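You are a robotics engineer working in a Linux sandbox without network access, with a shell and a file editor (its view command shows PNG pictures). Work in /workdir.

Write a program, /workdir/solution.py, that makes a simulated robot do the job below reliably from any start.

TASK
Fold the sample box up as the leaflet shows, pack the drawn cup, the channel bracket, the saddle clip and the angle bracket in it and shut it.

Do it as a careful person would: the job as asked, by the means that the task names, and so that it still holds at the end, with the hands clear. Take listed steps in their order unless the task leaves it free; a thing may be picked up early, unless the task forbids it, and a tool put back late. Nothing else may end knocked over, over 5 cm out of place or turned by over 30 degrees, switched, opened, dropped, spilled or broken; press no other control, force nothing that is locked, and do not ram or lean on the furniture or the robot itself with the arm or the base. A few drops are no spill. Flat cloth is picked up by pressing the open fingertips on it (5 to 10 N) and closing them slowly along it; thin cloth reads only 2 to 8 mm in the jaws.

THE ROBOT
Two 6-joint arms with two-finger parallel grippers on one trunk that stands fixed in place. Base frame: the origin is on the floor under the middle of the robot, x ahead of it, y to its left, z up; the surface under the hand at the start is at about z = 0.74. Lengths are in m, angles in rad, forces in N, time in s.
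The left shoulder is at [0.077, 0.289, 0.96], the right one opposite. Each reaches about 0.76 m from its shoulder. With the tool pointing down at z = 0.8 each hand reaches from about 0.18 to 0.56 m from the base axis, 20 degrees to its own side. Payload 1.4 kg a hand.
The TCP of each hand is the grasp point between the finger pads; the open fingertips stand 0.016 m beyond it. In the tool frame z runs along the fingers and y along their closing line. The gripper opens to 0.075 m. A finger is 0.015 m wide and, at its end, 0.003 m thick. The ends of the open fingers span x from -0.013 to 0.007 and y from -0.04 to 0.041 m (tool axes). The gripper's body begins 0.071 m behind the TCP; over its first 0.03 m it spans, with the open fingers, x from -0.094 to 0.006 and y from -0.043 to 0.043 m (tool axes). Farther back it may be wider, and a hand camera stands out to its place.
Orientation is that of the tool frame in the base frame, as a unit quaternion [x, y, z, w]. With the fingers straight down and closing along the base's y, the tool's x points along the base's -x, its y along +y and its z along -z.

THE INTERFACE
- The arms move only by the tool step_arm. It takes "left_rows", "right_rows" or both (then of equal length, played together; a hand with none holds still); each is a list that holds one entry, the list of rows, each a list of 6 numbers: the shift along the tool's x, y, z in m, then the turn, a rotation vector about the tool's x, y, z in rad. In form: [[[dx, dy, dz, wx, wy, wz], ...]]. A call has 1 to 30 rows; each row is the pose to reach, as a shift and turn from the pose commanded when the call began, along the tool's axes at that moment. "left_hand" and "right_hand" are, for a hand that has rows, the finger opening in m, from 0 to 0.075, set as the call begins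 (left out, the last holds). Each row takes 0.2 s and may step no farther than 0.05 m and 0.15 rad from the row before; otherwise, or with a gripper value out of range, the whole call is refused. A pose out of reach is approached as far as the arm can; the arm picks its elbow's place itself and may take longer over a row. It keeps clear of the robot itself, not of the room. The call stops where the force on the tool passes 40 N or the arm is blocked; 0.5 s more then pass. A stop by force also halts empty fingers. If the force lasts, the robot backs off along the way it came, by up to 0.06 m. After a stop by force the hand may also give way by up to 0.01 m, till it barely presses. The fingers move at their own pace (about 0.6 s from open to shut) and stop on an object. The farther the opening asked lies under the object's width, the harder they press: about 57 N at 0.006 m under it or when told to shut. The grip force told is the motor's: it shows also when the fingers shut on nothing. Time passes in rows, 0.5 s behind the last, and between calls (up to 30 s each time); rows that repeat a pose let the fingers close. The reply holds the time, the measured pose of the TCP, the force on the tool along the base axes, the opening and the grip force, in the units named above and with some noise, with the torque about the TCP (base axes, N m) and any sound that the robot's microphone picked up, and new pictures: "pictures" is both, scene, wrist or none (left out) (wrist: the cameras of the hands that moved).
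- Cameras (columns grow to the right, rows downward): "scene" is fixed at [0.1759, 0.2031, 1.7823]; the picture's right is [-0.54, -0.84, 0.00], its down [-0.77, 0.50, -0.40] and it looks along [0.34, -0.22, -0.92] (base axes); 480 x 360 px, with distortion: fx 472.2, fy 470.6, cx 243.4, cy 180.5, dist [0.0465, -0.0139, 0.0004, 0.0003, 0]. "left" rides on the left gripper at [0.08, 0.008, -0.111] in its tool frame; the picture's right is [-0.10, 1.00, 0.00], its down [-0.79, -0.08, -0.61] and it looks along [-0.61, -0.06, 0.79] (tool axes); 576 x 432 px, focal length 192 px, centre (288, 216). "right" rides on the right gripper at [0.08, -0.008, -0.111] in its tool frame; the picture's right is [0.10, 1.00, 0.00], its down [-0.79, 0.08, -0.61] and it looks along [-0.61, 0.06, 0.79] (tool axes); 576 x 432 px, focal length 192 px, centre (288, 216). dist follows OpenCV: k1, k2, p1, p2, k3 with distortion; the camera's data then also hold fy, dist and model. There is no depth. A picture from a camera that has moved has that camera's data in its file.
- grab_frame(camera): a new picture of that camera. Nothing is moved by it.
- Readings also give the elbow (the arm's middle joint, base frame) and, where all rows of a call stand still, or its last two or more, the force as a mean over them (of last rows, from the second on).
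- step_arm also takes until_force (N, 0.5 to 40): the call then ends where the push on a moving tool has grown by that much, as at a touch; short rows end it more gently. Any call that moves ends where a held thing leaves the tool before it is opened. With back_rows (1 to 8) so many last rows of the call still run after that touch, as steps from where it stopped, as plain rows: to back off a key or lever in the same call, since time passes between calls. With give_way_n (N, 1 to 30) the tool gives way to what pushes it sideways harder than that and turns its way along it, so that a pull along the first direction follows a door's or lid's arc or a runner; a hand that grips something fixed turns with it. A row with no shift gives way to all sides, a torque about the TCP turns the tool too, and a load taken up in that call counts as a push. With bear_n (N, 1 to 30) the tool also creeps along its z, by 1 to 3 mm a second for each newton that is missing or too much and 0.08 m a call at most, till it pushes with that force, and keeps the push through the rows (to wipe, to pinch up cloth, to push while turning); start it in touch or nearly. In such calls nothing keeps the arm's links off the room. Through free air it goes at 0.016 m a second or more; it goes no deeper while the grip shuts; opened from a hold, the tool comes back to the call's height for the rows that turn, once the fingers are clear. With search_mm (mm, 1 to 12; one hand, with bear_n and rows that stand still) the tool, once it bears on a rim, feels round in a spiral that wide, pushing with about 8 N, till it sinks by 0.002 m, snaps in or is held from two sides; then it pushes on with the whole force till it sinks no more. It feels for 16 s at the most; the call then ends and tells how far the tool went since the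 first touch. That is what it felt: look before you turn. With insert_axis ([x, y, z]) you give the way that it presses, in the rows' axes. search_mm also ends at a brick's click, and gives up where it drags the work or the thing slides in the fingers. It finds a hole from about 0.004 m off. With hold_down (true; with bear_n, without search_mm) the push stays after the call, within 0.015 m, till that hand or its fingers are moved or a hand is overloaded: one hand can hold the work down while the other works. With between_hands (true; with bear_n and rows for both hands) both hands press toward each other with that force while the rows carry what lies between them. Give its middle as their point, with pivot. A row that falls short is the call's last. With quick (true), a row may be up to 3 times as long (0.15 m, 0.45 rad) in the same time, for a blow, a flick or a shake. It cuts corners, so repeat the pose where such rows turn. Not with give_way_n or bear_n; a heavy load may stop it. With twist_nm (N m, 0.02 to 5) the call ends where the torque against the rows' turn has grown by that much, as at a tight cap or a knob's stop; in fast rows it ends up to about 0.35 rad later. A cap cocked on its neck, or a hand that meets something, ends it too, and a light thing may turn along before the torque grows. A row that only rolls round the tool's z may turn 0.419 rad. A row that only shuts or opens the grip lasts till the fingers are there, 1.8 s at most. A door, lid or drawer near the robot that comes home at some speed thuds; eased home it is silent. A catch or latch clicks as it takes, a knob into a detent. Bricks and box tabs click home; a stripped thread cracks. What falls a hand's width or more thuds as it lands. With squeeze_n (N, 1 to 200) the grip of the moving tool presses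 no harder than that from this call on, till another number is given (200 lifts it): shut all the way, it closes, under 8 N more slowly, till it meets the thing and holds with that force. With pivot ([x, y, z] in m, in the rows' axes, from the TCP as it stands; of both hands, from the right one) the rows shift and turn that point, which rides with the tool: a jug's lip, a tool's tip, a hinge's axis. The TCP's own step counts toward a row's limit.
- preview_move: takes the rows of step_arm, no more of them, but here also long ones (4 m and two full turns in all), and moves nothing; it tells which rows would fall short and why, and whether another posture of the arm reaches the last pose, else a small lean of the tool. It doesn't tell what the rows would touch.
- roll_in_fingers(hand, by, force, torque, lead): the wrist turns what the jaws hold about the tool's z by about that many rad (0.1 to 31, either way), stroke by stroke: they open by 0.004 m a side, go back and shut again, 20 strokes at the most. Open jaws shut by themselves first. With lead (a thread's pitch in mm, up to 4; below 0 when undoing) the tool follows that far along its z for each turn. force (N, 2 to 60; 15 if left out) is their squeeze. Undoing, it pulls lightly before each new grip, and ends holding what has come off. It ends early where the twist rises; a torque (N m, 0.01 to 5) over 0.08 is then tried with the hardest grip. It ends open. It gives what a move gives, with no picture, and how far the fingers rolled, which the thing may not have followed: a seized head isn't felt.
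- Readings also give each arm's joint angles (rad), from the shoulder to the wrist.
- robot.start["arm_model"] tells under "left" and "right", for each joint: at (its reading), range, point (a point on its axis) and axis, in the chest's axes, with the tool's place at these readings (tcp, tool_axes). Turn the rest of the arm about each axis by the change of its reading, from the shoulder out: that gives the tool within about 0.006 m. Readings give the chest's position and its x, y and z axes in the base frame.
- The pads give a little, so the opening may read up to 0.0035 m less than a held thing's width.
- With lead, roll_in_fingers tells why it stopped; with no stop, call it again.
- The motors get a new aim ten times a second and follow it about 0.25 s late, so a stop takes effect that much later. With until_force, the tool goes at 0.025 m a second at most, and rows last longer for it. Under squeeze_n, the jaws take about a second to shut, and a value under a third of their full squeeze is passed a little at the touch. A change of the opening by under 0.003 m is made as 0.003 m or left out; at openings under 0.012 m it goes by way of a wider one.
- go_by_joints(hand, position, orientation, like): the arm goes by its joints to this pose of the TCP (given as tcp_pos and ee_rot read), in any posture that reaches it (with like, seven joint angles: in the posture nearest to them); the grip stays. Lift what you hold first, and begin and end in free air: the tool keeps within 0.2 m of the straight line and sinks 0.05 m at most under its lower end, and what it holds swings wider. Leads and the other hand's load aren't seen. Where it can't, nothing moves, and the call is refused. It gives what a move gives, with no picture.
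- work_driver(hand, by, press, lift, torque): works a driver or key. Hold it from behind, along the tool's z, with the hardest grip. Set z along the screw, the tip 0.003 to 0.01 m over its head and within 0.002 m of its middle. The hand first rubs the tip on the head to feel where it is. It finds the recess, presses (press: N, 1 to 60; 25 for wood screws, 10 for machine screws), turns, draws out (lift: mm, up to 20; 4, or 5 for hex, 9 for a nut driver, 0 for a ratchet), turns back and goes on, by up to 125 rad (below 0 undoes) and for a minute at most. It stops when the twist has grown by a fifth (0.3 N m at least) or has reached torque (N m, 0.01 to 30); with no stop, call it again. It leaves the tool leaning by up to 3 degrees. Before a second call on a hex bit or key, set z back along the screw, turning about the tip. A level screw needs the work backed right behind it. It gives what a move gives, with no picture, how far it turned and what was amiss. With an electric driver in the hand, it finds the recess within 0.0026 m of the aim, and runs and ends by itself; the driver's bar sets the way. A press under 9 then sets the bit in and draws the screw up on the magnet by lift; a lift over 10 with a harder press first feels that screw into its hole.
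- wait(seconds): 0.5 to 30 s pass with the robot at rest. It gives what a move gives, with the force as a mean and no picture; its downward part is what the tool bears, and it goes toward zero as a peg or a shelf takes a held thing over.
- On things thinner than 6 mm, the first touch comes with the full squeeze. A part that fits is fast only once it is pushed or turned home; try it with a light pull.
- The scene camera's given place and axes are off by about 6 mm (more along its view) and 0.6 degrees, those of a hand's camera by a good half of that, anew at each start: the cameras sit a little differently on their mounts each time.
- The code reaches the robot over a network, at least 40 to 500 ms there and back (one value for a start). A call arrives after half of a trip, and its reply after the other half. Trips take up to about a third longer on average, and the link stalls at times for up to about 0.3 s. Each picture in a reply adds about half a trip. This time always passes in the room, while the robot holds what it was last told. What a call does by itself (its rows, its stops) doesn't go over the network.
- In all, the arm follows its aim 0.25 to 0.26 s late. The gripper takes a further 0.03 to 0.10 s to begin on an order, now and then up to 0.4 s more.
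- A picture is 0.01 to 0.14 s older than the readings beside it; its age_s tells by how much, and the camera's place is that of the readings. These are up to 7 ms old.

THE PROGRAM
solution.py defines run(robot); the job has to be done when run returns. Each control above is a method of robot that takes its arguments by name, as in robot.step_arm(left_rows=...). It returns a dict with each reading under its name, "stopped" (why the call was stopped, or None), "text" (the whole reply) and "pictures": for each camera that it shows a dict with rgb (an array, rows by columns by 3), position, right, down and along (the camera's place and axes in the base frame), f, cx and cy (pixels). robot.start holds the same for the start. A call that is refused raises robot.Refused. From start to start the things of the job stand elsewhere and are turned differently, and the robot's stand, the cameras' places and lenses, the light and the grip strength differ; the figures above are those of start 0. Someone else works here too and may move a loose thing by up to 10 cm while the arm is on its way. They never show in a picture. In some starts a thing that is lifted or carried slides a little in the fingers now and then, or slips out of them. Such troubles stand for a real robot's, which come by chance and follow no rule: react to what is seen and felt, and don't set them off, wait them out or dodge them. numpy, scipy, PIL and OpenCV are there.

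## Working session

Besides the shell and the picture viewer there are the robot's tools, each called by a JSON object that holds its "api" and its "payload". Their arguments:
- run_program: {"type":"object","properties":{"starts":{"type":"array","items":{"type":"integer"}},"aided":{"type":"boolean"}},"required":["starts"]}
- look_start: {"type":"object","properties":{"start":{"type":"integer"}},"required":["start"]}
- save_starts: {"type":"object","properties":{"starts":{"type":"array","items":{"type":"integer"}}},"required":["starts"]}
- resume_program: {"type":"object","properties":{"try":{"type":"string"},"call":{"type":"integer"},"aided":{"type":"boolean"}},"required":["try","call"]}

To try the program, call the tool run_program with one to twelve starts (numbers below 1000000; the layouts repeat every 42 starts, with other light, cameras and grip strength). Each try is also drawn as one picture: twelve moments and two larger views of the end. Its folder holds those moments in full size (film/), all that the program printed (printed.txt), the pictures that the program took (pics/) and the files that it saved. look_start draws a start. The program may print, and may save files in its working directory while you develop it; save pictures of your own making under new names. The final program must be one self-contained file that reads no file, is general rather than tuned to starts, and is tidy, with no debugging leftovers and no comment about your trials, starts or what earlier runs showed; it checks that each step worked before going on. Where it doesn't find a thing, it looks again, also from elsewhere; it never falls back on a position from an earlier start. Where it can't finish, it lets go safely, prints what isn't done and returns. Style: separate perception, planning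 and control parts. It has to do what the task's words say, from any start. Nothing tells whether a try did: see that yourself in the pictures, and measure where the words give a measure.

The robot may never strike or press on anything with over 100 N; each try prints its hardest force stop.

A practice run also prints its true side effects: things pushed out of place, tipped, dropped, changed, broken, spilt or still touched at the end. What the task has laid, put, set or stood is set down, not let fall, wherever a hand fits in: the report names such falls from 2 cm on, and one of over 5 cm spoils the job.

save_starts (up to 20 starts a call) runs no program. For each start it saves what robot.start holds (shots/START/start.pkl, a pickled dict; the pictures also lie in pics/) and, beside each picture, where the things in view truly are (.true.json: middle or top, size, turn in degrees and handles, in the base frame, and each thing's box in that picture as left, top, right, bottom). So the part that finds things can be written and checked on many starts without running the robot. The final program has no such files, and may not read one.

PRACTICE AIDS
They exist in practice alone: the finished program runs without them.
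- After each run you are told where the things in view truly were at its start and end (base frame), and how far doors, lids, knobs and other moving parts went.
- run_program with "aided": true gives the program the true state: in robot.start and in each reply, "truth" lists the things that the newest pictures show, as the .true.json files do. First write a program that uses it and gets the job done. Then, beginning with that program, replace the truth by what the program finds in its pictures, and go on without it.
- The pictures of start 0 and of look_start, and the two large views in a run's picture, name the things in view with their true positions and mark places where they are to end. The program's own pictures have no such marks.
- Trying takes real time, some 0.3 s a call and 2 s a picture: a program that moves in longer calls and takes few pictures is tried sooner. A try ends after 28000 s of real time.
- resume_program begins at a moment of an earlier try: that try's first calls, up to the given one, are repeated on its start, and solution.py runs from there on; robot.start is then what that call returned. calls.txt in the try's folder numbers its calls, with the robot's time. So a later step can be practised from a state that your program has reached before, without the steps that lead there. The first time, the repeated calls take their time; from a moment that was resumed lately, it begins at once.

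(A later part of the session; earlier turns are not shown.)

View /workdir/tmp/b.png

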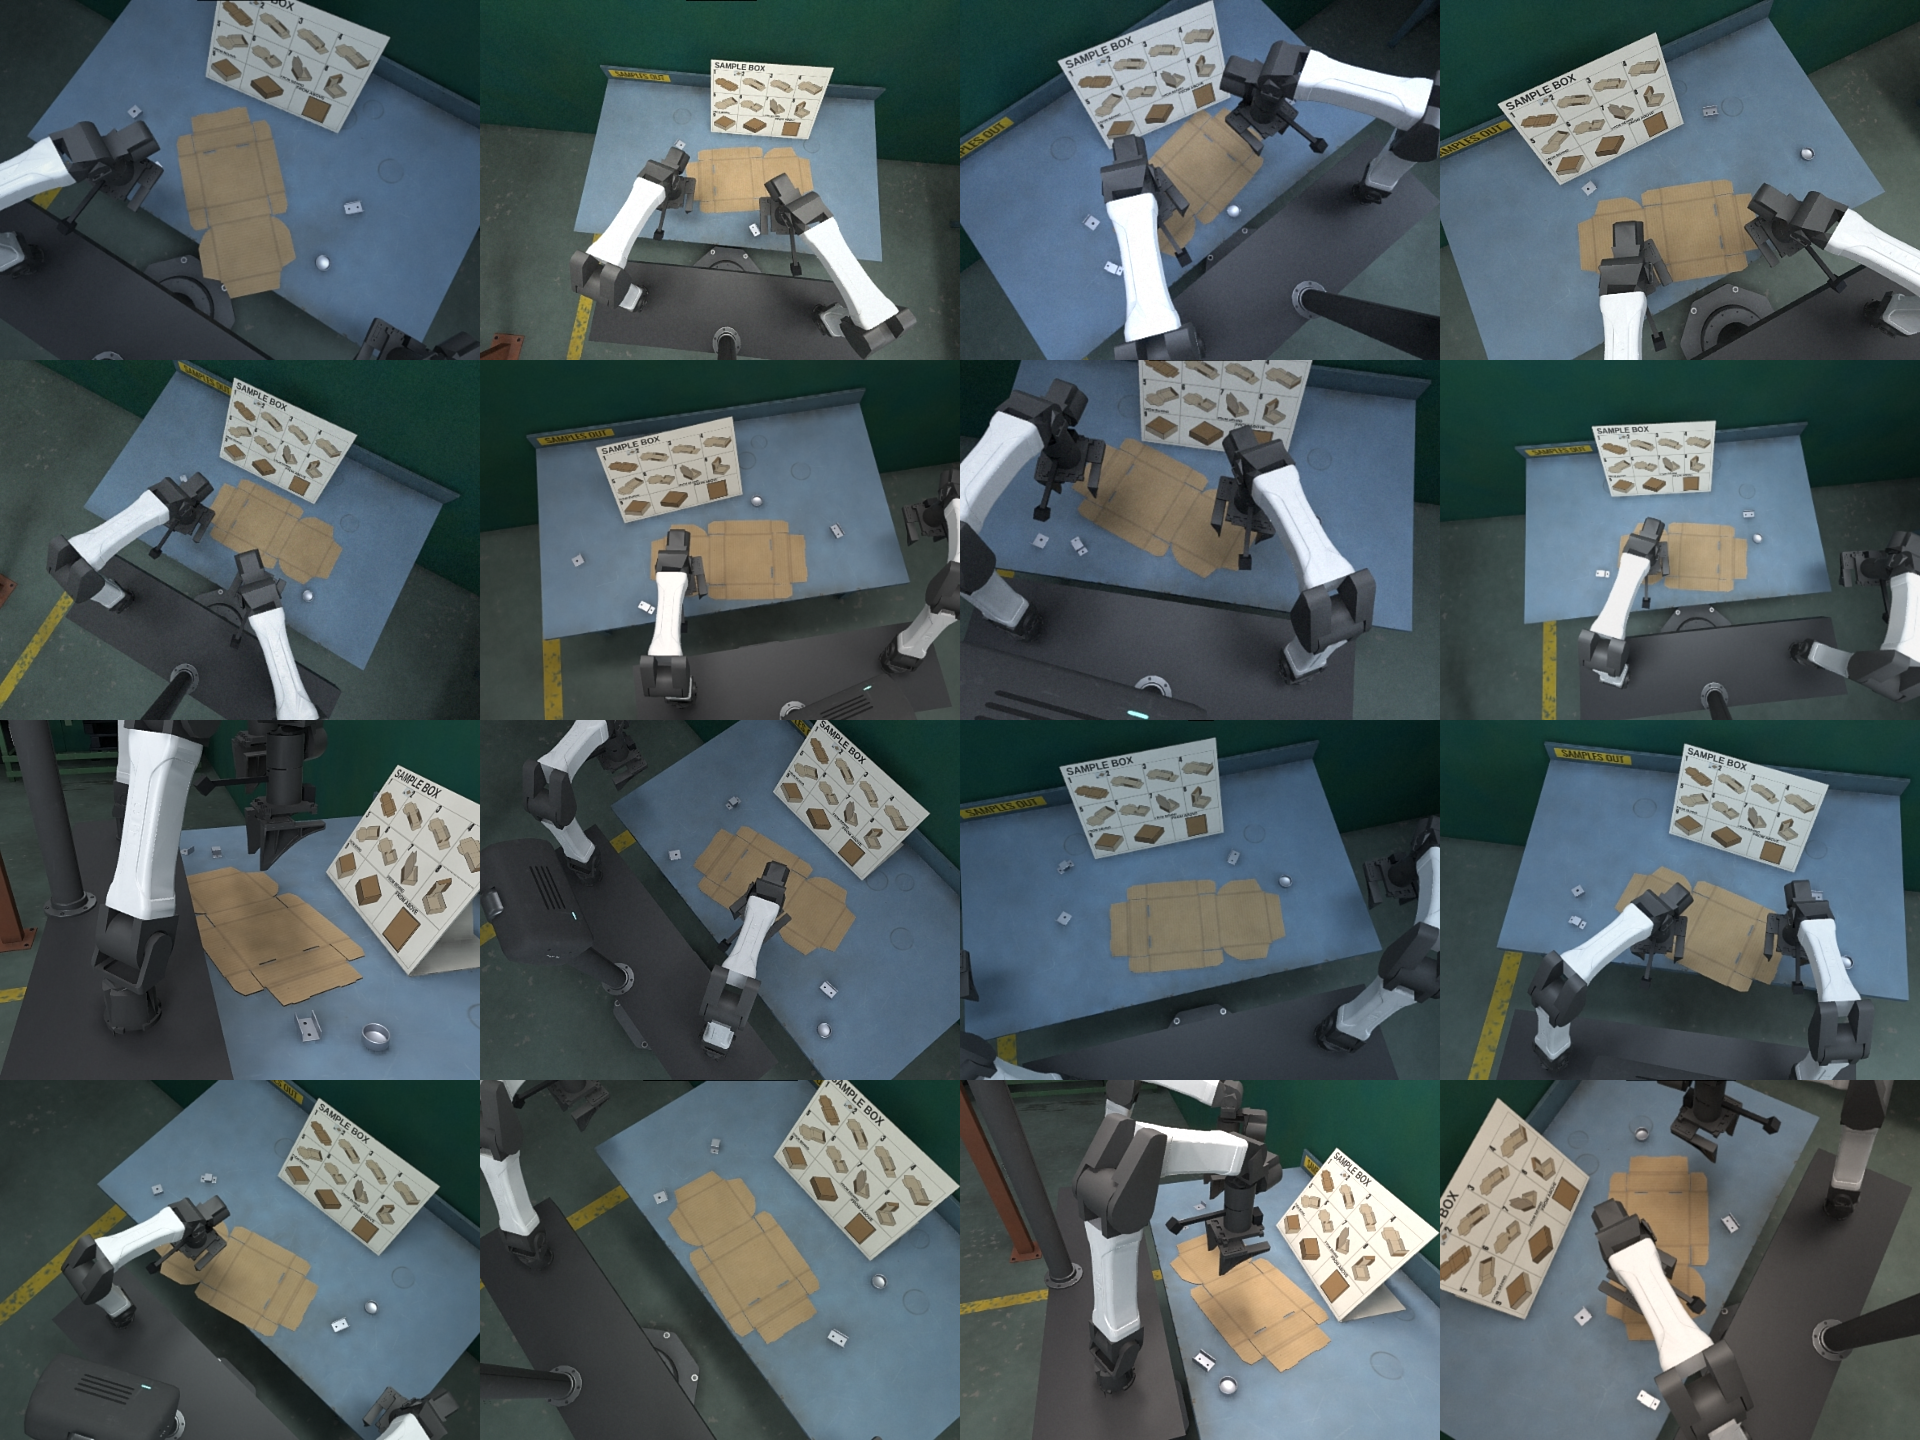

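```bash
cd /workdir; mkdir -p dev; cat > tmp/k.py <<'E'
import pickle,numpy as np
from scipy.spatial.transform import Rotation as Rot
np.set_printoptions(precision=4,suppress=True,linewidth=150)
for s in [0,1,23]:
    d=pickle.load(open(f'shots/{s}/start.pkl','rb'))
    print(d['chest position'],d['chest axes'])
    for h in ['left','right']:
        m=d['arm_model'][h]
        P=np.array(m['point']);A=np.array(m['axis']);at=np.array(m['at'])
        q=np.array([0,0,0,np.pi/2,np.pi/2,np.pi/2,0])
        R=np.eye(3);t=np.zeros(3)
        out=[]
        for i in range(7):
            if i==2: continue
            out.append((R@P[i]+t,R@A[i]))
            r=Rot.from_rotvec(A[i]/np.linalg.norm(A[i])*(q[i]-at[i])).as_matrix()
            t=t+R@(P[i]-r@P[i]);R=R@r
        if s==0:
            for o in out: print(o)
        print(h,R@m['tcp']+t,(R@np.array(m['tool_axes']).T).T.round(3).tolist(), d[h+'_tcp_pos'])
d=pickle.load(open(f'shots/0/start.pkl','rb'))
c=d['pictures']['scene']
def ray(u,v): return c['along']+c['right']*(u-c['cx'])/c['f']+c['down']*(v-c['cy'])/c['f']
for u,v in [(171,178),(296,83)]:
    r=ray(u,v);print(c['position']+r*(0.74-c['position'][2])/r[2])
E
python3 tmp/k.py
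```

```text
[0.0, 0.0001, 0.9599] [[1.0, 0.0, 0.0], [0.0, 1.0, 0.0], [0.0, 0.0, 1.0]]
(array([ 0.06  ,  0.3   , -0.0409]), array([ 0.,  0., -1.]))
(array([0.08, 0.3 , 0.  ]), array([-0.,  1.,  0.]))
(array([0.08 , 0.3  , 0.264]), array([-0.,  1., -0.]))
(array([0.325, 0.3  , 0.324]), array([-0.,  1., -0.]))
(array([0.3645, 0.3   , 0.25  ]), array([ 1., -0.,  0.]))
(array([0.325 , 0.3   , 0.2147]), array([ 0., -0.,  1.]))
left [0.281  0.3    0.0837] [[-1.0, -0.0, 0.0], [-0.0, 1.0, 0.0], [-0.0, 0.0, -1.0]] [0.3157, 0.1066, 0.9524]
(array([ 0.06  , -0.3   , -0.0409]), array([0., 0., 1.]))
(array([ 0.08, -0.3 ,  0.  ]), array([0., 1., 0.]))
(array([ 0.08  , -0.2999,  0.264 ]), array([ 0.,  1., -0.]))
(array([ 0.325, -0.3  ,  0.324]), array([ 0.,  1., -0.]))
(array([ 0.3645, -0.3   ,  0.25  ]), array([-1.    ,  0.    ,  0.0001]))
(array([ 0.325 , -0.3001,  0.2147]), array([-0.0002,  0.    , -1.    ]))
right [ 0.2809 -0.3     0.0837] [[-1.0, 0.0, 0.0], [0.0, 1.0, 0.0], [-0.0, 0.0, -1.0]] [0.299, -0.1478, 0.992]
[-0.0001, 0.0001, 0.9601] [[1.0, 0.0, 0.0], [0.0, 1.0, 0.0], [0.0, 0.0, 1.0]]
left [0.281  0.3    0.0837] [[-1.0, 0.0, 0.0], [0.0, 1.0, 0.0], [-0.0, 0.0, -1.0]] [0.3067, 0.1304, 0.978]
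right [ 0.281  -0.3     0.0837] [[-1.0, 0.0, -0.0], [0.0, 1.0, 0.0], [-0.0, 0.0, -1.0]] [0.3086, -0.1246, 0.9529]
[-0.0001, -0.0001, 0.9601] [[1.0, 0.0, 0.0], [0.0, 1.0, 0.0], [0.0, 0.0, 1.0]]
left [0.2811 0.3    0.0837] [[-1.0, -0.0, -0.0], [-0.0, 1.0, 0.0], [0.0, 0.0, -1.0]] [0.3192, 0.5365, 0.954]
right [ 0.281  -0.3     0.0837] [[-1.0, 0.0, 0.0], [0.0, 1.0, 0.0], [-0.0, 0.0, -1.0]] [0.3343, -0.5145, 0.9532]
[0.6602 0.0982 0.74  ]
[ 0.7209 -0.3154  0.74  ]
```

```bash
cd /workdir; cat > dev/base.py <<'E'
import numpy as np, cv2, time, pickle
from scipy.spatial.transform import Rotation as Rot
np.set_printoptions(precision=4,suppress=True,linewidth=170)
def unit(v):
    v=np.asarray(v,float); return v/np.linalg.norm(v)
def rv(v): return Rot.from_rotvec(v).as_matrix()
def logr(R): return Rot.from_matrix(R).as_rotvec()
def frame(z,x):
    z=unit(z); x=np.asarray(x,float); x=unit(x-z*(x@z)); return np.column_stack([x,np.cross(z,x),z])
DOWN=frame([0,0,-1],[-1,0,0])
class Rig:
    def __init__(s,robot):
        s.r=robot; s.last=robot.start; s.cmd={h:s.pose(h) for h in ('left','right')}
    def pose(s,h): return np.array(s.last[h+'_tcp_pos']),Rot.from_quat(s.last[h+'_ee_rot']).as_matrix()
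    def rows(s,h,p,R,n):
        p0,R0=s.cmd[h]; d=R0.T@(p-p0); w=logr(R0.T@R)
        return [[*(d*(i+1)/n),*(w*(i+1)/n)] for i in range(n)]
    def go(s,goals,speed=0.04,hands={},hold=1,**kw):
        n=1
        for h,(p,R) in goals.items():
            p0,R0=s.cmd[h]
            n=max(n,int(np.ceil(np.linalg.norm(p-p0)/speed)),int(np.ceil(np.linalg.norm(logr(R0.T@R))/0.14)))
        a={}
        for h,(p,R) in goals.items():
            r=s.rows(h,np.array(p,float),R,n); r+= [r[-1]]*hold
            a[h+'_rows']=[[[float(x) for x in q] for q in r]]
            if h in hands: a[h+'_hand']=hands[h]
        s.last=s.r.step_arm(**a,**kw)
        for h,(p,R) in goals.items():
            s.cmd[h]=(np.array(p,float),R)
            pm,Rm=s.pose(h)
            print(h,'t',s.last['clock'],'err',(pm-p)*1000,np.degrees(logr(Rm@R.T)),'F',s.last[h+'_ft_force'],s.last['stopped'])
        return s.last
E
cat > dev/e1.py <<'E'
def run(robot):
    g=Rig(robot)
    A=np.array([0.6602,0.0982,0.74]);B=np.array([0.7209,-0.3154,0.74])
    u=unit(B-A); n=np.cross(u,[0,0,1]); n=n if n[0]>0 else -n
    up=unit(n*0.5+np.array([0,0,0.866])); nin=unit(np.cross(up,u)); nin=nin if nin[0]>0 else -nin
    r=g.go({'left':(np.array([0.3,0.4,0.98]),DOWN)},pictures='scene')
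    print(r['text'])
    for a,b in [(0.1,0.1),(0.1,0.2),(0.21,0.2),(0.32,0.2),(0.32,0.1),(0.21,0.1)]:
        t=A+u*a+up*b
        z=unit(nin+np.array([0,0,0.45]))
        R=frame(z,[0,0,-1])
        cam=t-nin*0.2
        p=cam-R@np.array([0.08,0,-0.111])
        print(p)
        r=g.go({'right':(p,R)},pictures='wrist')
    print(r['text'])
    print(robot.preview_move(right_rows=[[[0,0,0.5,0,0,0]]])['text'])
E
cat dev/base.py dev/e1.py > solution.py
```

```text
(no output)
```

{"api": "run_program", "payload": {"starts": [0], "aided": true}}

```text
start 0: the program ran to its end; ended at 14 s after 8 calls; force stops 0; side effects: none; picture: runs/004_start0/film.png
truly, at the start (base frame, m): sample box middle [0.474, -0.088, 0.741], turned 23.0 degrees; drawn cup middle [0.479, -0.415, 0.749], turned -137.0 degrees; sample box inside top [0.474, -0.086, 0.743], turned 23.0 degrees; channel bracket middle [0.3, -0.337, 0.749], turned 178.0 degrees; saddle clip middle [0.436, 0.286, 0.749], turned -151.0 degrees; angle bracket middle [0.644, 0.26, 0.749], turned -145.0 degrees; sample box left lid wing middle [0.297, 0.068, 0.741], turned to 0.0 degrees (shut 90.0, open 0.0); sample box lid middle [0.392, 0.105, 0.741], turned to 0.0 degrees (shut 90.0, open 0.0); sample box lid flap middle [0.354, 0.195, 0.741], turned to 0.0 degrees (shut 90.0, open 0.0); sample box left back ear middle [0.329, -0.033, 0.741], turned to 0.0 degrees (shut 90.0, open 0.0); sample box back wall middle [0.432, 0.011, 0.741], turned to -0.0 degrees (shut 90.0, open 0.0); sample box left side middle [0.371, -0.132, 0.741], turned to 0.0 degrees (shut 90.0, open 0.0); sample box right lid wing middle [0.484, 0.148, 0.741], turned to 0.0 degrees (shut 90.0, open 0.0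); sample box left front ear middle [0.413, -0.23, 0.741], turned to -0.0 degrees (shut 90.0, open 0.0); sample box right back ear middle [0.535, 0.055, 0.741], turned to 0.0 degrees (shut 90.0, open 0.0); sample box front wall middle [0.516, -0.186, 0.741], turned to -0.0 degrees (shut 90.0, open 0.0)
truly, at the end (base frame, m): sample box middle [0.474, -0.088, 0.741], turned 23.0 degrees; drawn cup middle [0.479, -0.415, 0.749], turned -137.0 degrees; sample box inside top [0.474, -0.086, 0.743], turned 23.0 degrees; channel bracket middle [0.3, -0.337, 0.749], turned 178.0 degrees; saddle clip middle [0.436, 0.286, 0.749], turned -151.0 degrees; angle bracket middle [0.644, 0.26, 0.749], turned -145.0 degrees; leaflet middle [0.773, -0.101, 0.873], turned -82.0 degrees; sample box right front ear middle [0.619, -0.143, 0.741], turned to -0.0 degrees (shut 90.0, open 0.0); sample box right side middle [0.577, -0.044, 0.741], turned to 0.0 degrees (shut 90.0, open 0.0); sample box front wall middle [0.516, -0.186, 0.741], turned to -0.0 degrees (shut 90.0, open 0.0); sample box wall top middle [0.528, -0.213, 0.741], turned to -0.0 degrees (shut 90.0, open 0.0); sample box lid flap middle [0.354, 0.195, 0.741], turned to 0.0 degrees (shut 90.0, open 0.0); sample box inner wall middle [0.539, -0.239, 0.741], turned to -0.0 degrees (shut 90.0, open 0.0); sample box right back ear middle [0.535, 0.055, 0.741], turned to 0.0 degrees (shut 90.0, open 0.0); sample box back wall middle [0.432, 0.011, 0.741], turned to -0.0 degrees (shut 90.0, open 0.0); sample box lid middle [0.392, 0.105, 0.741], turned to 0.0 degrees (shut 90.0, open 0.0)
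truly, parts that move: sample box left lid wing turns from 90 (shut) to 0 (open) degrees: 0 at the start, 0 to 0 on the way, 0 at the end; sample box lid turns from 90 (shut) to 0 (open) degrees: 0 at the start, 0 to 0 on the way, 0 at the end; sample box lid flap turns from 90 (shut) to 0 (open) degrees: 0 at the start, 0 to 0 on the way, 0 at the end; sample box left back ear turns from 90 (shut) to 0 (open) degrees: 0 at the start, 0 to 0 on the way, 0 at the end; sample box back wall turns from 90 (shut) to 0 (open) degrees: -0 at the start, -0 to -0 on the way, -0 at the end; sample box left side turns from 90 (shut) to 0 (open) degrees: 0 at the start, 0 to 0 on the way, 0 at the end; sample box right lid wing turns from 90 (shut) to 0 (open) degrees: 0 at the start, 0 to 0 on the way, 0 at the end; sample box left front ear turns from 90 (shut) to 0 (open) degrees: -0 at the start, -0 to -0 on the way, -0 at the end
left t 2.5 err [-1.9  0.3 -3.4] [ 0.1146 -0.2292  0.2292] F [-1.6, -0.5, -1.9] None
clock: 2.5
left_tcp_pos: [0.2981, 0.4003, 0.9766]
left_ee_rot: [-0.002, 1.0, 0.001, 0.002]
left_ft_force: [-1.6, -0.5, -1.9]
left_torque: [0.02, -0.03, 0.0]
left_finger_gap: 0.0749
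left_grasp_force: 0.1
left_joint angles: [-0.34, 0.099, 0.0, 1.733, 1.304, 1.571, -0.337]
left_elbow: [0.1042, 0.3148, 1.2231]
right_tcp_pos: [0.2991, -0.1479, 0.992]
right_ee_rot: [0.0, 1.0, 0.004, -0.001]
right_ft_force: [0.4, 0.6, 1.0]
right_torque: [0.01, 0.03, -0.03]
right_finger_gap: 0.0749
right_grasp_force: 0.0
right_joint angles: [0.489, 0.187, 0.0, 1.574, 1.379, 1.564, 0.489]
right_elbow: [0.1211, -0.268, 1.2191]
left joints allow a turn about the tool's z of: [1.745, -2.443]
chest position: [0.0, 0.0001, 0.9599]
chest axes: [[1.0, 0.0, 0.0], [0.0, 1.0, 0.0], [0.0, 0.0, 1.0]]
[ 0.667  -0.0019  1.0001]
right t 5.6 err [-3.4277  2.6692  1.5283] [0.2986 0.4538 0.3197] F [-5.9, -3.4, -0.3] None
[0.7165 0.0054 1.0867]
right t 7.2 err [-2.3989  1.3088 12.7264] [ 1.1924 -0.8633 -0.191 ] F [-1.2, -0.1, -0.2] None
[ 0.7325 -0.1034  1.0867]
right t 8.8 err [ 4.5286  0.6429 -6.9736] [ 0.2637  0.6139 -0.4883] F [4.8, 1.7, 0.6] None
[ 0.7484 -0.2123  1.0867]
right t 10.3 err [  2.5561   0.3771 -12.7736] [ 0.2106  1.3439 -0.4842] F [2.3, 0.4, 0.7] None
[ 0.699  -0.2195  1.0001]
right t 11.9 err [  3.0272   2.5375 -10.6717] [ 0.2983  1.3501 -0.244 ] F [3.0, 0.5, -0.3] None
[ 0.683  -0.1107  1.0001]
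right t 13.5 err [-0.8002 -0.8967 -1.0717] [0.0834 0.0346 0.2529] F [-5.7, -1.8, 0.7] None
clock: 13.5
left_tcp_pos: [0.2986, 0.4006, 0.9769]
left_ee_rot: [-0.003, 1.0, 0.001, 0.003]
left_ft_force: [-1.7, -0.3, 0.0]
left_torque: [0.03, 0.0, -0.01]
left_finger_gap: 0.0749
left_grasp_force: 0.1
left_joint angles: [-0.342, 0.101, 0.0, 1.731, 1.304, 1.571, -0.337]
left_elbow: [0.104, 0.3161, 1.2229]
right_tcp_pos: [0.6822, -0.1116, 0.999]
right_ee_rot: [-0.054, 0.725, 0.052, 0.684]
right_ft_force: [-5.7, -1.8, 0.7]
right_torque: [0.03, -0.02, 0.01]
right_finger_gap: 0.0749
right_grasp_force: 0.0
right_joint angles: [0.342, 0.684, 0.0, 1.567, -0.621, 1.763, 0.012]
right_elbow: [0.236, -0.2369, 1.1652]
right joints allow a turn about the tool's z of: [1.92, -1.92]
chest position: [0.0, 0.0001, 0.9599]
chest axes: [[1.0, 0.0, 0.0], [0.0, 1.0, 0.0], [0.0, 0.0, 1.0]]
right hand would fall short: row 1 (row 1: the arm is stretched; short by 0.388 m and 0.0 rad; no clear posture reaches the last pose from here)
```

```bash
cd /workdir; ls -R runs/004_start0 | head -60; cat runs/004_start0/calls.txt; python3 -c "
from PIL import Image
import glob
f=sorted(glob.glob('runs/004_start0/pics/*right.png'))[-6:]
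W=Image.new('RGB',(576*3,432*2))
for i,k in enumerate([1,2,3,0,5,4]):
    W.paste(Image.open(f[k]).rotate(180),(576*(i%3),432*(i//3)))
W.save('tmp/b.png')"
```

```text
runs/004_start0:
calls.txt
film
film.png
pics
printed.txt
solution.py

runs/004_start0/film:
00_0s.png
01_0s.png
02_2s.png
03_2s.png
04_2s.png
05_9s.png
06_9s.png
07_14s.png
08_14s.png
09_14s.png
10_14s.png
11_14s.png

runs/004_start0/pics:
000_left.json
000_left.png
000_right.json
000_right.png
000_scene.json
000_scene.png
001_scene.json
001_scene.png
002_right.json
002_right.png
003_right.json
003_right.png
004_right.json
004_right.png
006_right.json
006_right.png
007_right.json
007_right.png
008_right.json
008_right.png
1 2.5 s step_arm
2 5.6 s step_arm
3 7.2 s step_arm
4 8.8 s step_arm
5 10.3 s step_arm
6 11.9 s step_arm
7 13.5 s step_arm
8 13.8 s preview_move
```

View /workdir/tmp/b.png

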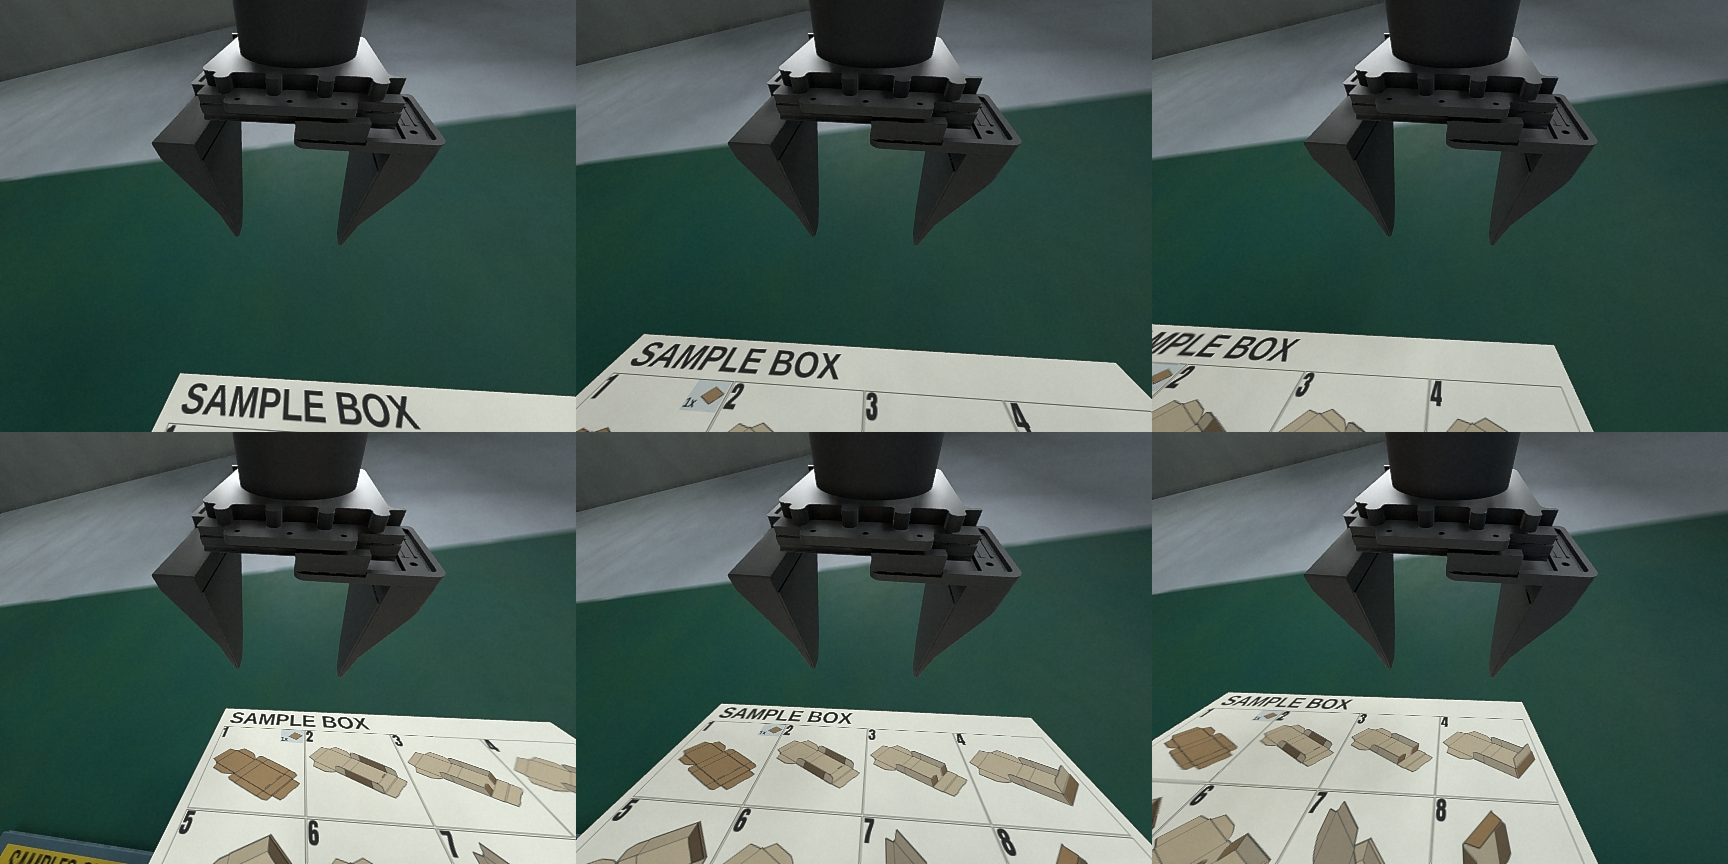

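```bash
cd /workdir; cat > dev/e1.py <<'E'
def run(robot):
    g=Rig(robot)
    A=np.array([0.6602,0.0982,0.74]);B=np.array([0.7209,-0.3154,0.74])
    u=unit(B-A); n=np.cross(u,[0,0,1]); n=n if n[0]>0 else -n
    up=unit(np.array([0.773, -0.101, 0.873])-(A+B)/2); up=unit(up-u*(up@u)); nin=unit(np.cross(up,u)); nin=nin if nin[0]>0 else -nin
    print(up,nin)
    r=g.go({'left':(np.array([0.3,0.4,0.98]),DOWN)})
    for a,b in [(0.1,0.13),(0.1,0.24),(0.21,0.24),(0.32,0.24),(0.32,0.13),(0.21,0.13)]:
        t=A+u*a+up*b
        look=unit(nin+0.35*up)
        upc=unit(up-look*(up@look))
        z=look*0.79-upc*0.61
        R=frame(z,-upc)
        cam=t-nin*0.155
        p=cam-R@np.array([0.08,0,-0.111])
        print(p,(t-p)@nin)
        r=g.go({'right':(p,R)},pictures='wrist')
E
cat dev/base.py dev/e1.py > solution.py
```

```text
(no output)
```

{"api": "run_program", "payload": {"starts": [0]}}

```text
start 0: the program ran to its end; ended at 12 s after 7 calls; force stops 0; side effects: none; picture: runs/005_start0/film.png
truly, at the start (base frame, m): sample box middle [0.474, -0.088, 0.741], turned 23.0 degrees; drawn cup middle [0.479, -0.415, 0.749], turned -137.0 degrees; sample box inside top [0.474, -0.086, 0.743], turned 23.0 degrees; channel bracket middle [0.3, -0.337, 0.749], turned 178.0 degrees; saddle clip middle [0.436, 0.286, 0.749], turned -151.0 degrees; angle bracket middle [0.644, 0.26, 0.749], turned -145.0 degrees; sample box left lid wing middle [0.297, 0.068, 0.741], turned to 0.0 degrees (shut 90.0, open 0.0); sample box lid middle [0.392, 0.105, 0.741], turned to 0.0 degrees (shut 90.0, open 0.0); sample box lid flap middle [0.354, 0.195, 0.741], turned to 0.0 degrees (shut 90.0, open 0.0); sample box left back ear middle [0.329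, -0.033, 0.741], turned to 0.0 degrees (shut 90.0, open 0.0); sample box back wall middle [0.432, 0.011, 0.741], turned to -0.0 degrees (shut 90.0, open 0.0); sample box left side middle [0.371, -0.132, 0.741], turned to 0.0 degrees (shut 90.0, open 0.0); sample box right lid wing middle [0.484, 0.148, 0.741], turned to 0.0 degrees (shut 90.0, open 0.0); sample box left front ear middle [0.413, -0.23, 0.741], turned to -0.0 degrees (shut 90.0, open 0.0); sample box right back ear middle [0.535, 0.055, 0.741], turned to 0.0 degrees (shut 90.0, open 0.0); sample box front wall middle [0.516, -0.186, 0.741], turned to -0.0 degrees (shut 90.0, open 0.0)
truly, at the end (base frame, m): sample box middle [0.474, -0.088, 0.741], turned 23.0 degrees; drawn cup middle [0.479, -0.415, 0.749], turned -137.0 degrees; sample box inside top [0.474, -0.086, 0.743], turned 23.0 degrees; channel bracket middle [0.3, -0.337, 0.749], turned 178.0 degrees; saddle clip middle [0.436, 0.286, 0.749], turned -151.0 degrees; angle bracket middle [0.644, 0.26, 0.749], turned -145.0 degrees; sample box front wall middle [0.516, -0.186, 0.741], turned to -0.0 degrees (shut 90.0, open 0.0); sample box left front ear middle [0.413, -0.23, 0.741], turned to -0.0 degrees (shut 90.0, open 0.0); sample box wall top middle [0.528, -0.213, 0.741], turned to -0.0 degrees (shut 90.0, open 0.0); sample box left side middle [0.371, -0.132, 0.741], turned to 0.0 degrees (shut 90.0, open 0.0); sample box inner wall middle [0.539, -0.239, 0.741], turned to -0.0 degrees (shut 90.0, open 0.0); sample box right front ear middle [0.619, -0.143, 0.741], turned to -0.0 degrees (shut 90.0, open 0.0); sample box right side middle [0.577, -0.044, 0.741], turned to 0.0 degrees (shut 90.0, open 0.0); sample box back wall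 middle [0.432, 0.011, 0.741], turned to -0.0 degrees (shut 90.0, open 0.0); sample box left back ear middle [0.329, -0.033, 0.741], turned to 0.0 degrees (shut 90.0, open 0.0); sample box right back ear middle [0.535, 0.055, 0.741], turned to 0.0 degrees (shut 90.0, open 0.0)
truly, parts that move: sample box left lid wing turns from 90 (shut) to 0 (open) degrees: 0 at the start, 0 to 0 on the way, 0 at the end; sample box lid turns from 90 (shut) to 0 (open) degrees: 0 at the start, 0 to 0 on the way, 0 at the end; sample box lid flap turns from 90 (shut) to 0 (open) degrees: 0 at the start, 0 to 0 on the way, 0 at the end; sample box left back ear turns from 90 (shut) to 0 (open) degrees: 0 at the start, 0 to 0 on the way, 0 at the end; sample box back wall turns from 90 (shut) to 0 (open) degrees: -0 at the start, -0 to -0 on the way, -0 at the end; sample box left side turns from 90 (shut) to 0 (open) degrees: 0 at the start, 0 to 0 on the way, 0 at the end; sample box right lid wing turns from 90 (shut) to 0 (open) degrees: 0 at the start, 0 to 0 on the way, 0 at the end; sample box left front ear turns from 90 (shut) to 0 (open) degrees: -0 at the start, -0 to -0 on the way, -0 at the end
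[0.5224 0.0767 0.8493] [ 0.8403  0.1233 -0.528 ]
left t 2.4 err [-1.4  1.  -2.7] [ 0.1146 -0.4584  0.2292] F [-0.6, -0.1, -1.3] None
[0.7435 0.0093 0.8981] 0.02443458211066913
right t 4.5 err [-210.5651  -69.5488   51.4499] [-0.041  17.9716 -3.661 ] F [-1.9, -0.8, 0.3] None
[0.8009 0.0178 0.9915] 0.024434582110669036
right t 5.5 err [-266.7244  -77.5815  -39.2702] [ 0.2093 17.5158 -3.5863] F [-1.0, 0.8, 0.6] None
[ 0.8169 -0.0911  0.9915] 0.02443458211066913
right t 7.1 err [-275.3969  -84.0474  -65.7702] [-1.9169 20.4117 -4.3691] F [1.0, 0.0, -1.3] None
[ 0.8329 -0.1999  0.9915] 0.024434582110669036
right t 8.7 err [-281.5695  -84.7132  -60.2702] [-1.4008 19.2964 -4.2275] F [1.3, 0.4, 0.6] None
[ 0.7754 -0.2083  0.8981] 0.02443458211066913
right t 10.3 err [-307.7102  -81.6805  -34.6501] [-1.3707 19.2965 -3.9721] F [4.4, 1.1, -0.4] None
[ 0.7594 -0.0995  0.8981] 0.024434582110669036
right t 11.8 err [-302.5376  -82.8146  -29.4501] [-0.9262 18.4911 -3.3494] F [-2.3, -0.1, -0.1] None
```

```bash
cd /workdir; cat >> dev/base.py <<'E'
LO=np.array([-2.583,-1.536,0.035,-1.536,0.035,-2.059]);HI=np.array([3.019,2.059,3.054,1.536,3.107,2.059])
SIDE={'left':1,'right':-1}
def rz(a): c,s=np.cos(a),np.sin(a); return np.array([[c,-s,0],[s,c,0],[0,0,1]])
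def ry(a): c,s=np.cos(a),np.sin(a); return np.array([[c,0,s],[0,1,0],[-s,0,c]])
def rx(a): c,s=np.cos(a),np.sin(a); return np.array([[1,0,0],[0,c,-s],[0,s,c]])
L1=0.264;L2=np.hypot(0.245,0.06);A2=np.arctan2(0.06,0.245)
def fk(h,q):
    s=SIDE[h]; R=rz(-s*q[0]); p=np.array([0.06,0.3*s,0.96])+R@[0.02,0,0]; pts=[p]
    R=R@ry(q[1]); p=p+R@[0,0,L1]; pts.append(p)
    R=R@ry(q[2]-np.pi/2); p=p+R@[0.245,0,0.06]; pts.append(p)
    R=R@ry(q[3]-np.pi/2); p=p+R@[0,0,-0.074]; pts.append(p)
    R=R@rx(s*(q[4]-np.pi/2))@rz(s*q[5])@DOWN
    return p+R@[0.044,0,0.1663],R,pts
def ik(h,p,R):
    s=SIDE[h]; W=p-R@[0.044,0,0.1663]-[0.06,0.3*s,0.96]
    yaw=np.arctan2(W[1],W[0]); M=rz(-yaw)@R@DOWN.T
    b=np.arcsin(np.clip(-M[1,2],-1,1)); pitch=np.arctan2(M[0,2],M[2,2]); roll=np.arctan2(M[1,0],M[1,1])
    r=np.hypot(W[0],W[1])-0.02+0.074*np.sin(pitch); z=W[2]+0.074*np.cos(pitch)
    d=np.hypot(r,z); reach=L1+L2-d
    c=np.clip((d*d-L1*L1-L2*L2)/(2*L1*L2),-1,1); e=np.arccos(c)
    q1=np.arctan2(r,z)-np.arctan2(L2*np.sin(e),L1+L2*c); q2=e+A2
    q=np.array([-s*yaw,q1,q2,pitch+np.pi-q1-q2,s*b+np.pi/2,s*roll])
    return q,reach,min((q-LO).min(),(HI-q).min())
E
cat > tmp/k.py <<'E'
exec(open('dev/base.py').read())
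print(fk('right',[0.342, 0.684,  1.567, -0.621, 1.763, 0.012])[0],[0.6822, -0.1116, 0.999])
print(ik('right',np.array([0.6822, -0.1116, 0.999]),Rot.from_quat([-0.054, 0.725, 0.052, 0.684]).as_matrix()))
print(ik('left',np.array([0.3157, 0.1066, 0.9524]),Rot.from_quat([0.002, 1.0, -0.006, 0.001]).as_matrix()),[0.569, 0.319, 0.0, 1.562, 1.251, 1.562, 0.564])
print(fk('left',[0.569, 0.319,  1.562, 1.251, 1.562, 0.564])[:2])
A=np.array([0.6602,0.0982,0.74]);B=np.array([0.7209,-0.3154,0.74])
u=unit(B-A);up=np.array([0.5224,0.0767,0.8493]);nin=np.array([ 0.8403,0.1233,-0.528 ])
for a,b in [(0.1,0.13),(0.1,0.24),(0.21,0.24),(0.32,0.24),(0.32,0.13),(0.21,0.13)]:
    t=A+u*a+up*b
    look=unit(nin+0.5*up)
    upc=unit(up-look*(up@look))
    z=look*0.79-upc*0.61
    R=frame(z,-upc)
    cam=t-nin*0.155
    p=cam-R@np.array([0.08,0,-0.111])
    print(p,(t-p)@nin,ik('right',p,R))
E
python3 tmp/k.py
```

```text
[ 0.6822 -0.1117  0.9992] [0.6822, -0.1116, 0.999]
(array([ 0.3418,  0.6842,  1.5675, -0.6218,  1.7621,  0.0128]), np.float64(0.10951882723800499), np.float64(0.9141665682453617))
(array([0.5693, 0.3206, 1.5608, 1.252 , 1.5618, 0.5653]), np.float64(0.10845438766826615), np.float64(0.2840167001300644)) [0.569, 0.319, 0.0, 1.562, 1.251, 1.562, 0.564]
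(array([0.3157, 0.1068, 0.9526]), array([[-1.    ,  0.0051,  0.0033],
       [ 0.005 ,  0.9999, -0.0126],
       [-0.0034, -0.0126, -0.9999]]))
[0.7467 0.0098 0.9151] 0.030674740505787196 (array([0.4617, 1.3191, 0.2402, 0.787 , 1.8002, 0.2192]), np.float64(-0.09589116866604341), np.float64(0.2051710078601731))
[0.8042 0.0183 1.0085] 0.030674740505787196 (array([0.4366, 1.2084, 0.2402, 0.8937, 1.7823, 0.2013]), np.float64(-0.17683567185740068), np.float64(0.2051710078601731))
[ 0.8201 -0.0906  1.0085] 0.030674740505787196 (array([0.285 , 1.1968, 0.2402, 0.8888, 1.6726, 0.0953]), np.float64(-0.15375574531694947), np.float64(0.2051710078601731))
[ 0.8361 -0.1994  1.0085] 0.0306747405057872 (array([ 0.1267,  1.1933,  0.2402,  0.8875,  1.5569, -0.013 ]), np.float64(-0.14726953267616727), np.float64(0.2051710078601731))
[ 0.7786 -0.2078  0.9151] 0.030674740505787196 (array([ 0.1249,  1.3066,  0.2402,  0.7742,  1.5556, -0.0142]), np.float64(-0.06256967413021197), np.float64(0.2051710078601731))
[ 0.7627 -0.099   0.9151] 0.030674740505787196 (array([0.2976, 1.3095, 0.2402, 0.777 , 1.6817, 0.1039]), np.float64(-0.06990931484194574), np.float64(0.2051710078601731))
```

```bash
cd /workdir; cat > dev/e1.py <<'E'
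def run(robot):
    g=Rig(robot)
    c=robot.start['pictures']['scene']
    def pt(u,v):
        r=c['along']+c['right']*(u-c['cx'])/c['f']+c['down']*(v-c['cy'])/c['f']
        return c['position']+r*(0.74-c['position'][2])/r[2]
    A=pt(325,170);B=pt(410,255);print(A,B)
    u=unit(B-A); n=np.cross(u,[0,0,1]); n=n if n[0]>0 else -n
    up=unit(n*0.53+np.array([0,0,0.85])); nin=unit(np.cross(up,u)); nin=nin if nin[0]>0 else -nin
    r=g.go({'left':(np.array([0.3,0.45,0.98]),DOWN)})
    for a,b in [(0.1,0.13),(0.1,0.24),(0.21,0.24),(0.32,0.24),(0.32,0.13),(0.21,0.13)]:
        t=A+u*a+up*b
        look=unit(nin+0.5*up)
        upc=unit(up-look*(up@look))
        z=look*0.79-upc*0.61
        R=frame(z,-upc)
        cam=t-nin*0.15
        p=cam-R@np.array([0.08,0,-0.111])
        print(p,(t-p)@nin,ik('right',p,R)[1:])
        r=g.go({'right':(p,R)},pictures='wrist')
E
cat dev/base.py dev/e1.py > solution.py
```

```text
(no output)
```

{"api": "run_program", "payload": {"starts": [21]}}

```text
start 21: the program ran to its end; ended at 15 s after 7 calls; force stops 0; side effects: none; picture: runs/006_start21/film.png
truly, at the start (base frame, m): sample box middle [0.318, -0.004, 0.741], turned 14.0 degrees; drawn cup middle [0.397, -0.306, 0.749], turned -85.0 degrees; sample box inside top [0.318, -0.002, 0.743], turned 14.0 degrees; channel bracket middle [0.307, -0.263, 0.749], turned -3.0 degrees; saddle clip middle [0.276, 0.425, 0.749], turned 88.0 degrees; angle bracket middle [0.195, 0.457, 0.749], turned 139.0 degrees; sample box left side middle [0.209, -0.031, 0.741], turned to 0.0 degrees (shut 90.0, open 0.0); sample box front wall middle [0.344, -0.108, 0.741], turned to -0.0 degrees (shut 90.0, open 0.0); sample box left front ear middle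 [0.236, -0.135, 0.741], turned to -0.0 degrees (shut 90.0, open 0.0); sample box wall top middle [0.352, -0.136, 0.741], turned to -0.0 degrees (shut 90.0, open 0.0); sample box inner wall middle [0.359, -0.163, 0.741], turned to -0.0 degrees (shut 90.0, open 0.0); sample box back wall middle [0.291, 0.1, 0.741], turned to -0.0 degrees (shut 90.0, open 0.0); sample box left back ear middle [0.183, 0.072, 0.741], turned to 0.0 degrees (shut 90.0, open 0.0); sample box right side middle [0.427, 0.024, 0.741], turned to 0.0 degrees (shut 90.0, open 0.0); sample box right front ear middle [0.453, -0.08, 0.741], turned to -0.0 degrees (shut 90.0, open 0.0); sample box lid middle [0.266, 0.199, 0.741], turned to 0.0 degrees (shut 90.0, open 0.0)
truly, at the end (base frame, m): sample box middle [0.318, -0.004, 0.741], turned 14.0 degrees; drawn cup middle [0.397, -0.306, 0.749], turned -85.0 degrees; sample box inside top [0.318, -0.002, 0.743], turned 14.0 degrees; channel bracket middle [0.307, -0.263, 0.749], turned -3.0 degrees; saddle clip middle [0.276, 0.425, 0.749], turned 88.0 degrees; angle bracket middle [0.195, 0.457, 0.749], turned 139.0 degrees; leaflet middle [0.635, 0.012, 0.873], turned -89.0 degrees; sample box right front ear middle [0.453, -0.08, 0.741], turned to -0.0 degrees (shut 90.0, open 0.0); sample box right side middle [0.427, 0.024, 0.741], turned to 0.0 degrees (shut 90.0, open 0.0); sample box front wall middle [0.344, -0.108, 0.741], turned to -0.0 degrees (shut 90.0, open 0.0); sample box wall top middle [0.352, -0.136, 0.741], turned to -0.0 degrees (shut 90.0, open 0.0); sample box inner wall middle [0.359, -0.163, 0.741], turned to -0.0 degrees (shut 90.0, open 0.0); sample box right back ear middle [0.4, 0.128, 0.741], turned to 0.0 degrees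 (shut 90.0, open 0.0); sample box lid flap middle [0.242, 0.294, 0.741], turned to 0.0 degrees (shut 90.0, open 0.0); sample box back wall middle [0.291, 0.1, 0.741], turned to -0.0 degrees (shut 90.0, open 0.0); sample box left front ear middle [0.236, -0.135, 0.741], turned to -0.0 degrees (shut 90.0, open 0.0)
truly, parts that move: sample box left side turns from 90 (shut) to 0 (open) degrees: 0 at the start, 0 to 0 on the way, 0 at the end; sample box front wall turns from 90 (shut) to 0 (open) degrees: -0 at the start, -0 to -0 on the way, -0 at the end; sample box left front ear turns from 90 (shut) to 0 (open) degrees: -0 at the start, -0 to -0 on the way, -0 at the end; sample box wall top turns from 90 (shut) to 0 (open) degrees: -0 at the start, -0 to -0 on the way, -0 at the end; sample box inner wall turns from 90 (shut) to 0 (open) degrees: -0 at the start, -0 to -0 on the way, -0 at the end; sample box back wall turns from 90 (shut) to 0 (open) degrees: -0 at the start, -0 to -0 on the way, -0 at the end; sample box left back ear turns from 90 (shut) to 0 (open) degrees: 0 at the start, 0 to 0 on the way, 0 at the end; sample box right side turns from 90 (shut) to 0 (open) degrees: 0 at the start, 0 to 0 on the way, 0 at the end
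[0.4972 0.1523 0.74  ] [ 0.534 -0.184  0.74 ]
left t 2.6 err [-3.4 -2.5 -1.2] [0.2292 0.2292 0.3438] F [0.1, -0.8, -0.6] None
[0.5848 0.0613 0.9124] 0.025666240391606615 (np.float64(0.00404991377729258), np.float64(0.45592029655818833))
right t 5.5 err [ 0.5783  6.771  19.142 ] [ 2.4022 -1.7904  0.2401] F [-6.9, -5.4, -1.6] None
[0.6427 0.0677 1.0057] 0.025666240391606497 (np.float64(-0.07490051332999159), np.float64(0.2051710078601731))
right t 6.8 err [-54.4758  -1.4755 -76.9995] [ 1.6392 -1.0632  0.1742] F [-5.2, -3.5, -0.5] None
[ 0.6547 -0.0417  1.0057] 0.02566624039160659 (np.float64(-0.030190930127723004), np.float64(0.2051710078601731))
right t 8.8 err [ -59.4707   -2.7315 -106.2995] [-0.7255  2.5153 -0.0105] F [7.5, 4.6, 0.2] None
[ 0.6667 -0.151   1.0057] 0.025666240391606497 (np.float64(-0.003957945593902834), np.float64(0.2051710078601731))
right t 10.9 err [-47.5656   2.8126 -73.0995] [ 0.9657 -2.5341  0.4785] F [4.0, 3.2, 5.8] None
[ 0.6088 -0.1574  0.9124] 0.025666240391606615 (np.float64(0.08657716876431443), np.float64(1.2661376222878706))
right t 12.8 err [-55.5115  -8.7409 -90.358 ] [-0.139   0.587   0.3169] F [2.7, 1.0, -1.4] None
[ 0.5968 -0.048   0.9124] 0.025666240391606615 (np.float64(0.05567794357015715), np.float64(1.133410257872111))
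right t 14.9 err [-54.5166  -6.4849 -82.758 ] [ 0.5013 -0.6592  0.4438] F [-1.9, -1.9, 0.4] None
```

```bash
cd /workdir; python3 -c "
from PIL import Image
import glob
f=sorted(glob.glob('runs/006_start21/pics/*right.png'))[-6:]
W=Image.new('RGB',(576*3,432*2))
for i,k in enumerate([1,2,3,0,5,4]):
    W.paste(Image.open(f[k]).rotate(180),(576*(i%3),432*(i//3)))
W.save('tmp/b.png')"
```

```text
(no output)
```

View /workdir/tmp/b.png

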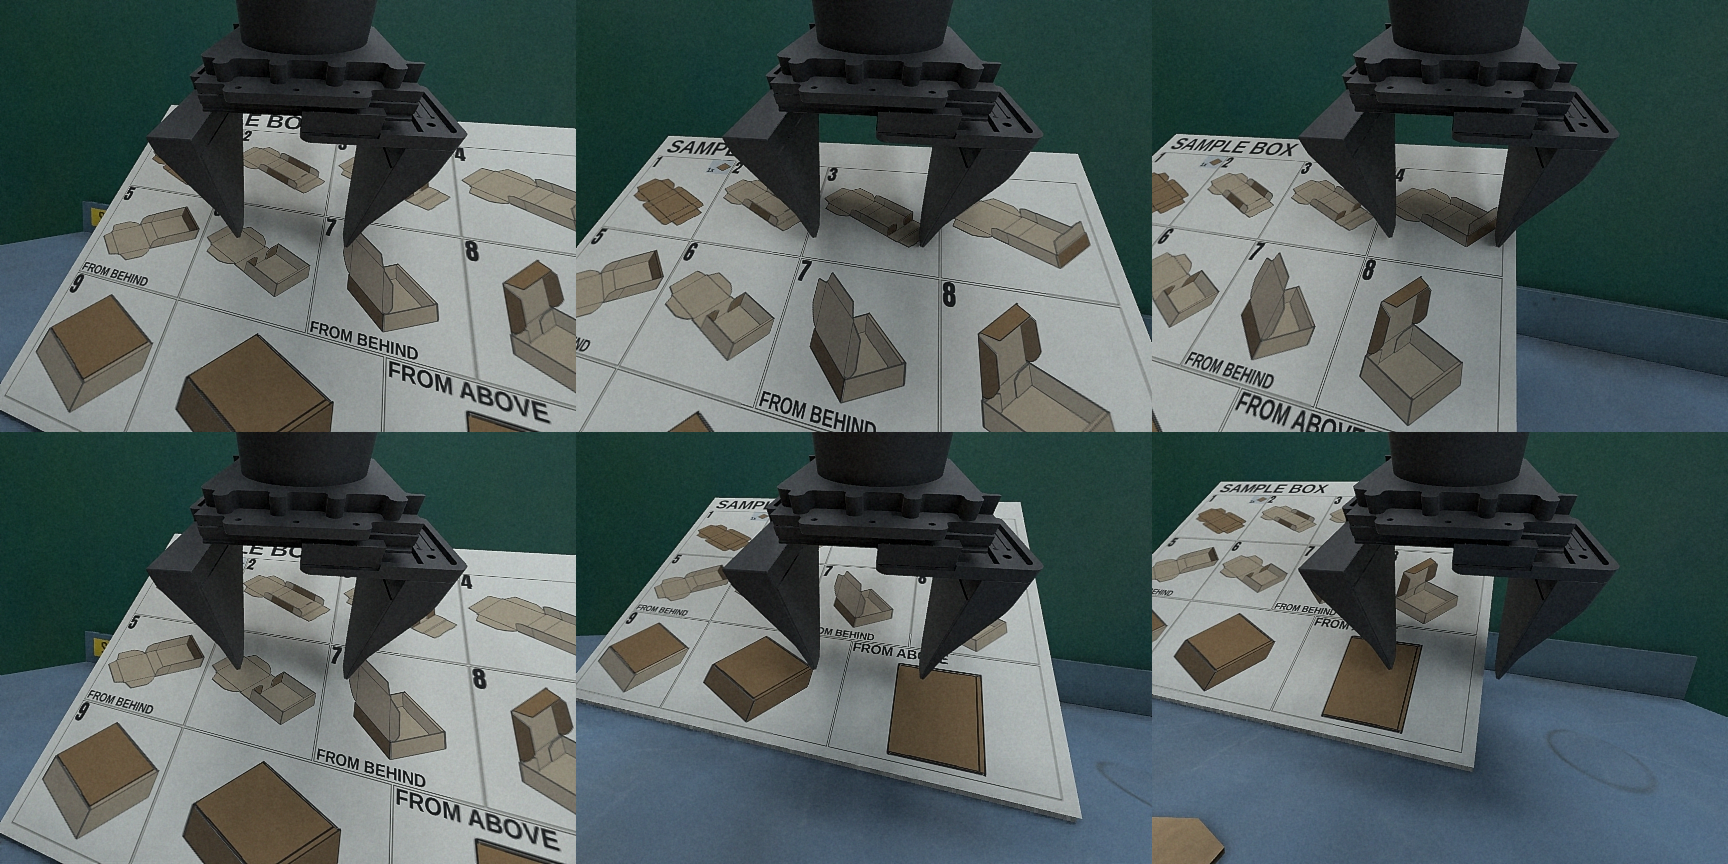

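```bash
cd /workdir; python3 -c "
from PIL import Image
import glob
f=sorted(glob.glob('runs/006_start21/pics/*right.png'))[-6:]
a=Image.open(f[2]).rotate(180).crop((0,170,576,432)).resize((576*3,262*3),Image.LANCZOS)
g=sorted(glob.glob('runs/004_start0/pics/*right.png'))[-1]
b=Image.open(g).rotate(180).crop((80,280,530,400)).resize((1728,460),Image.LANCZOS)
W=Image.new('RGB',(1728,786+460));W.paste(b,(0,0));W.paste(a,(0,460))
W.save('tmp/b.png')"
```

```text
(no output)
```

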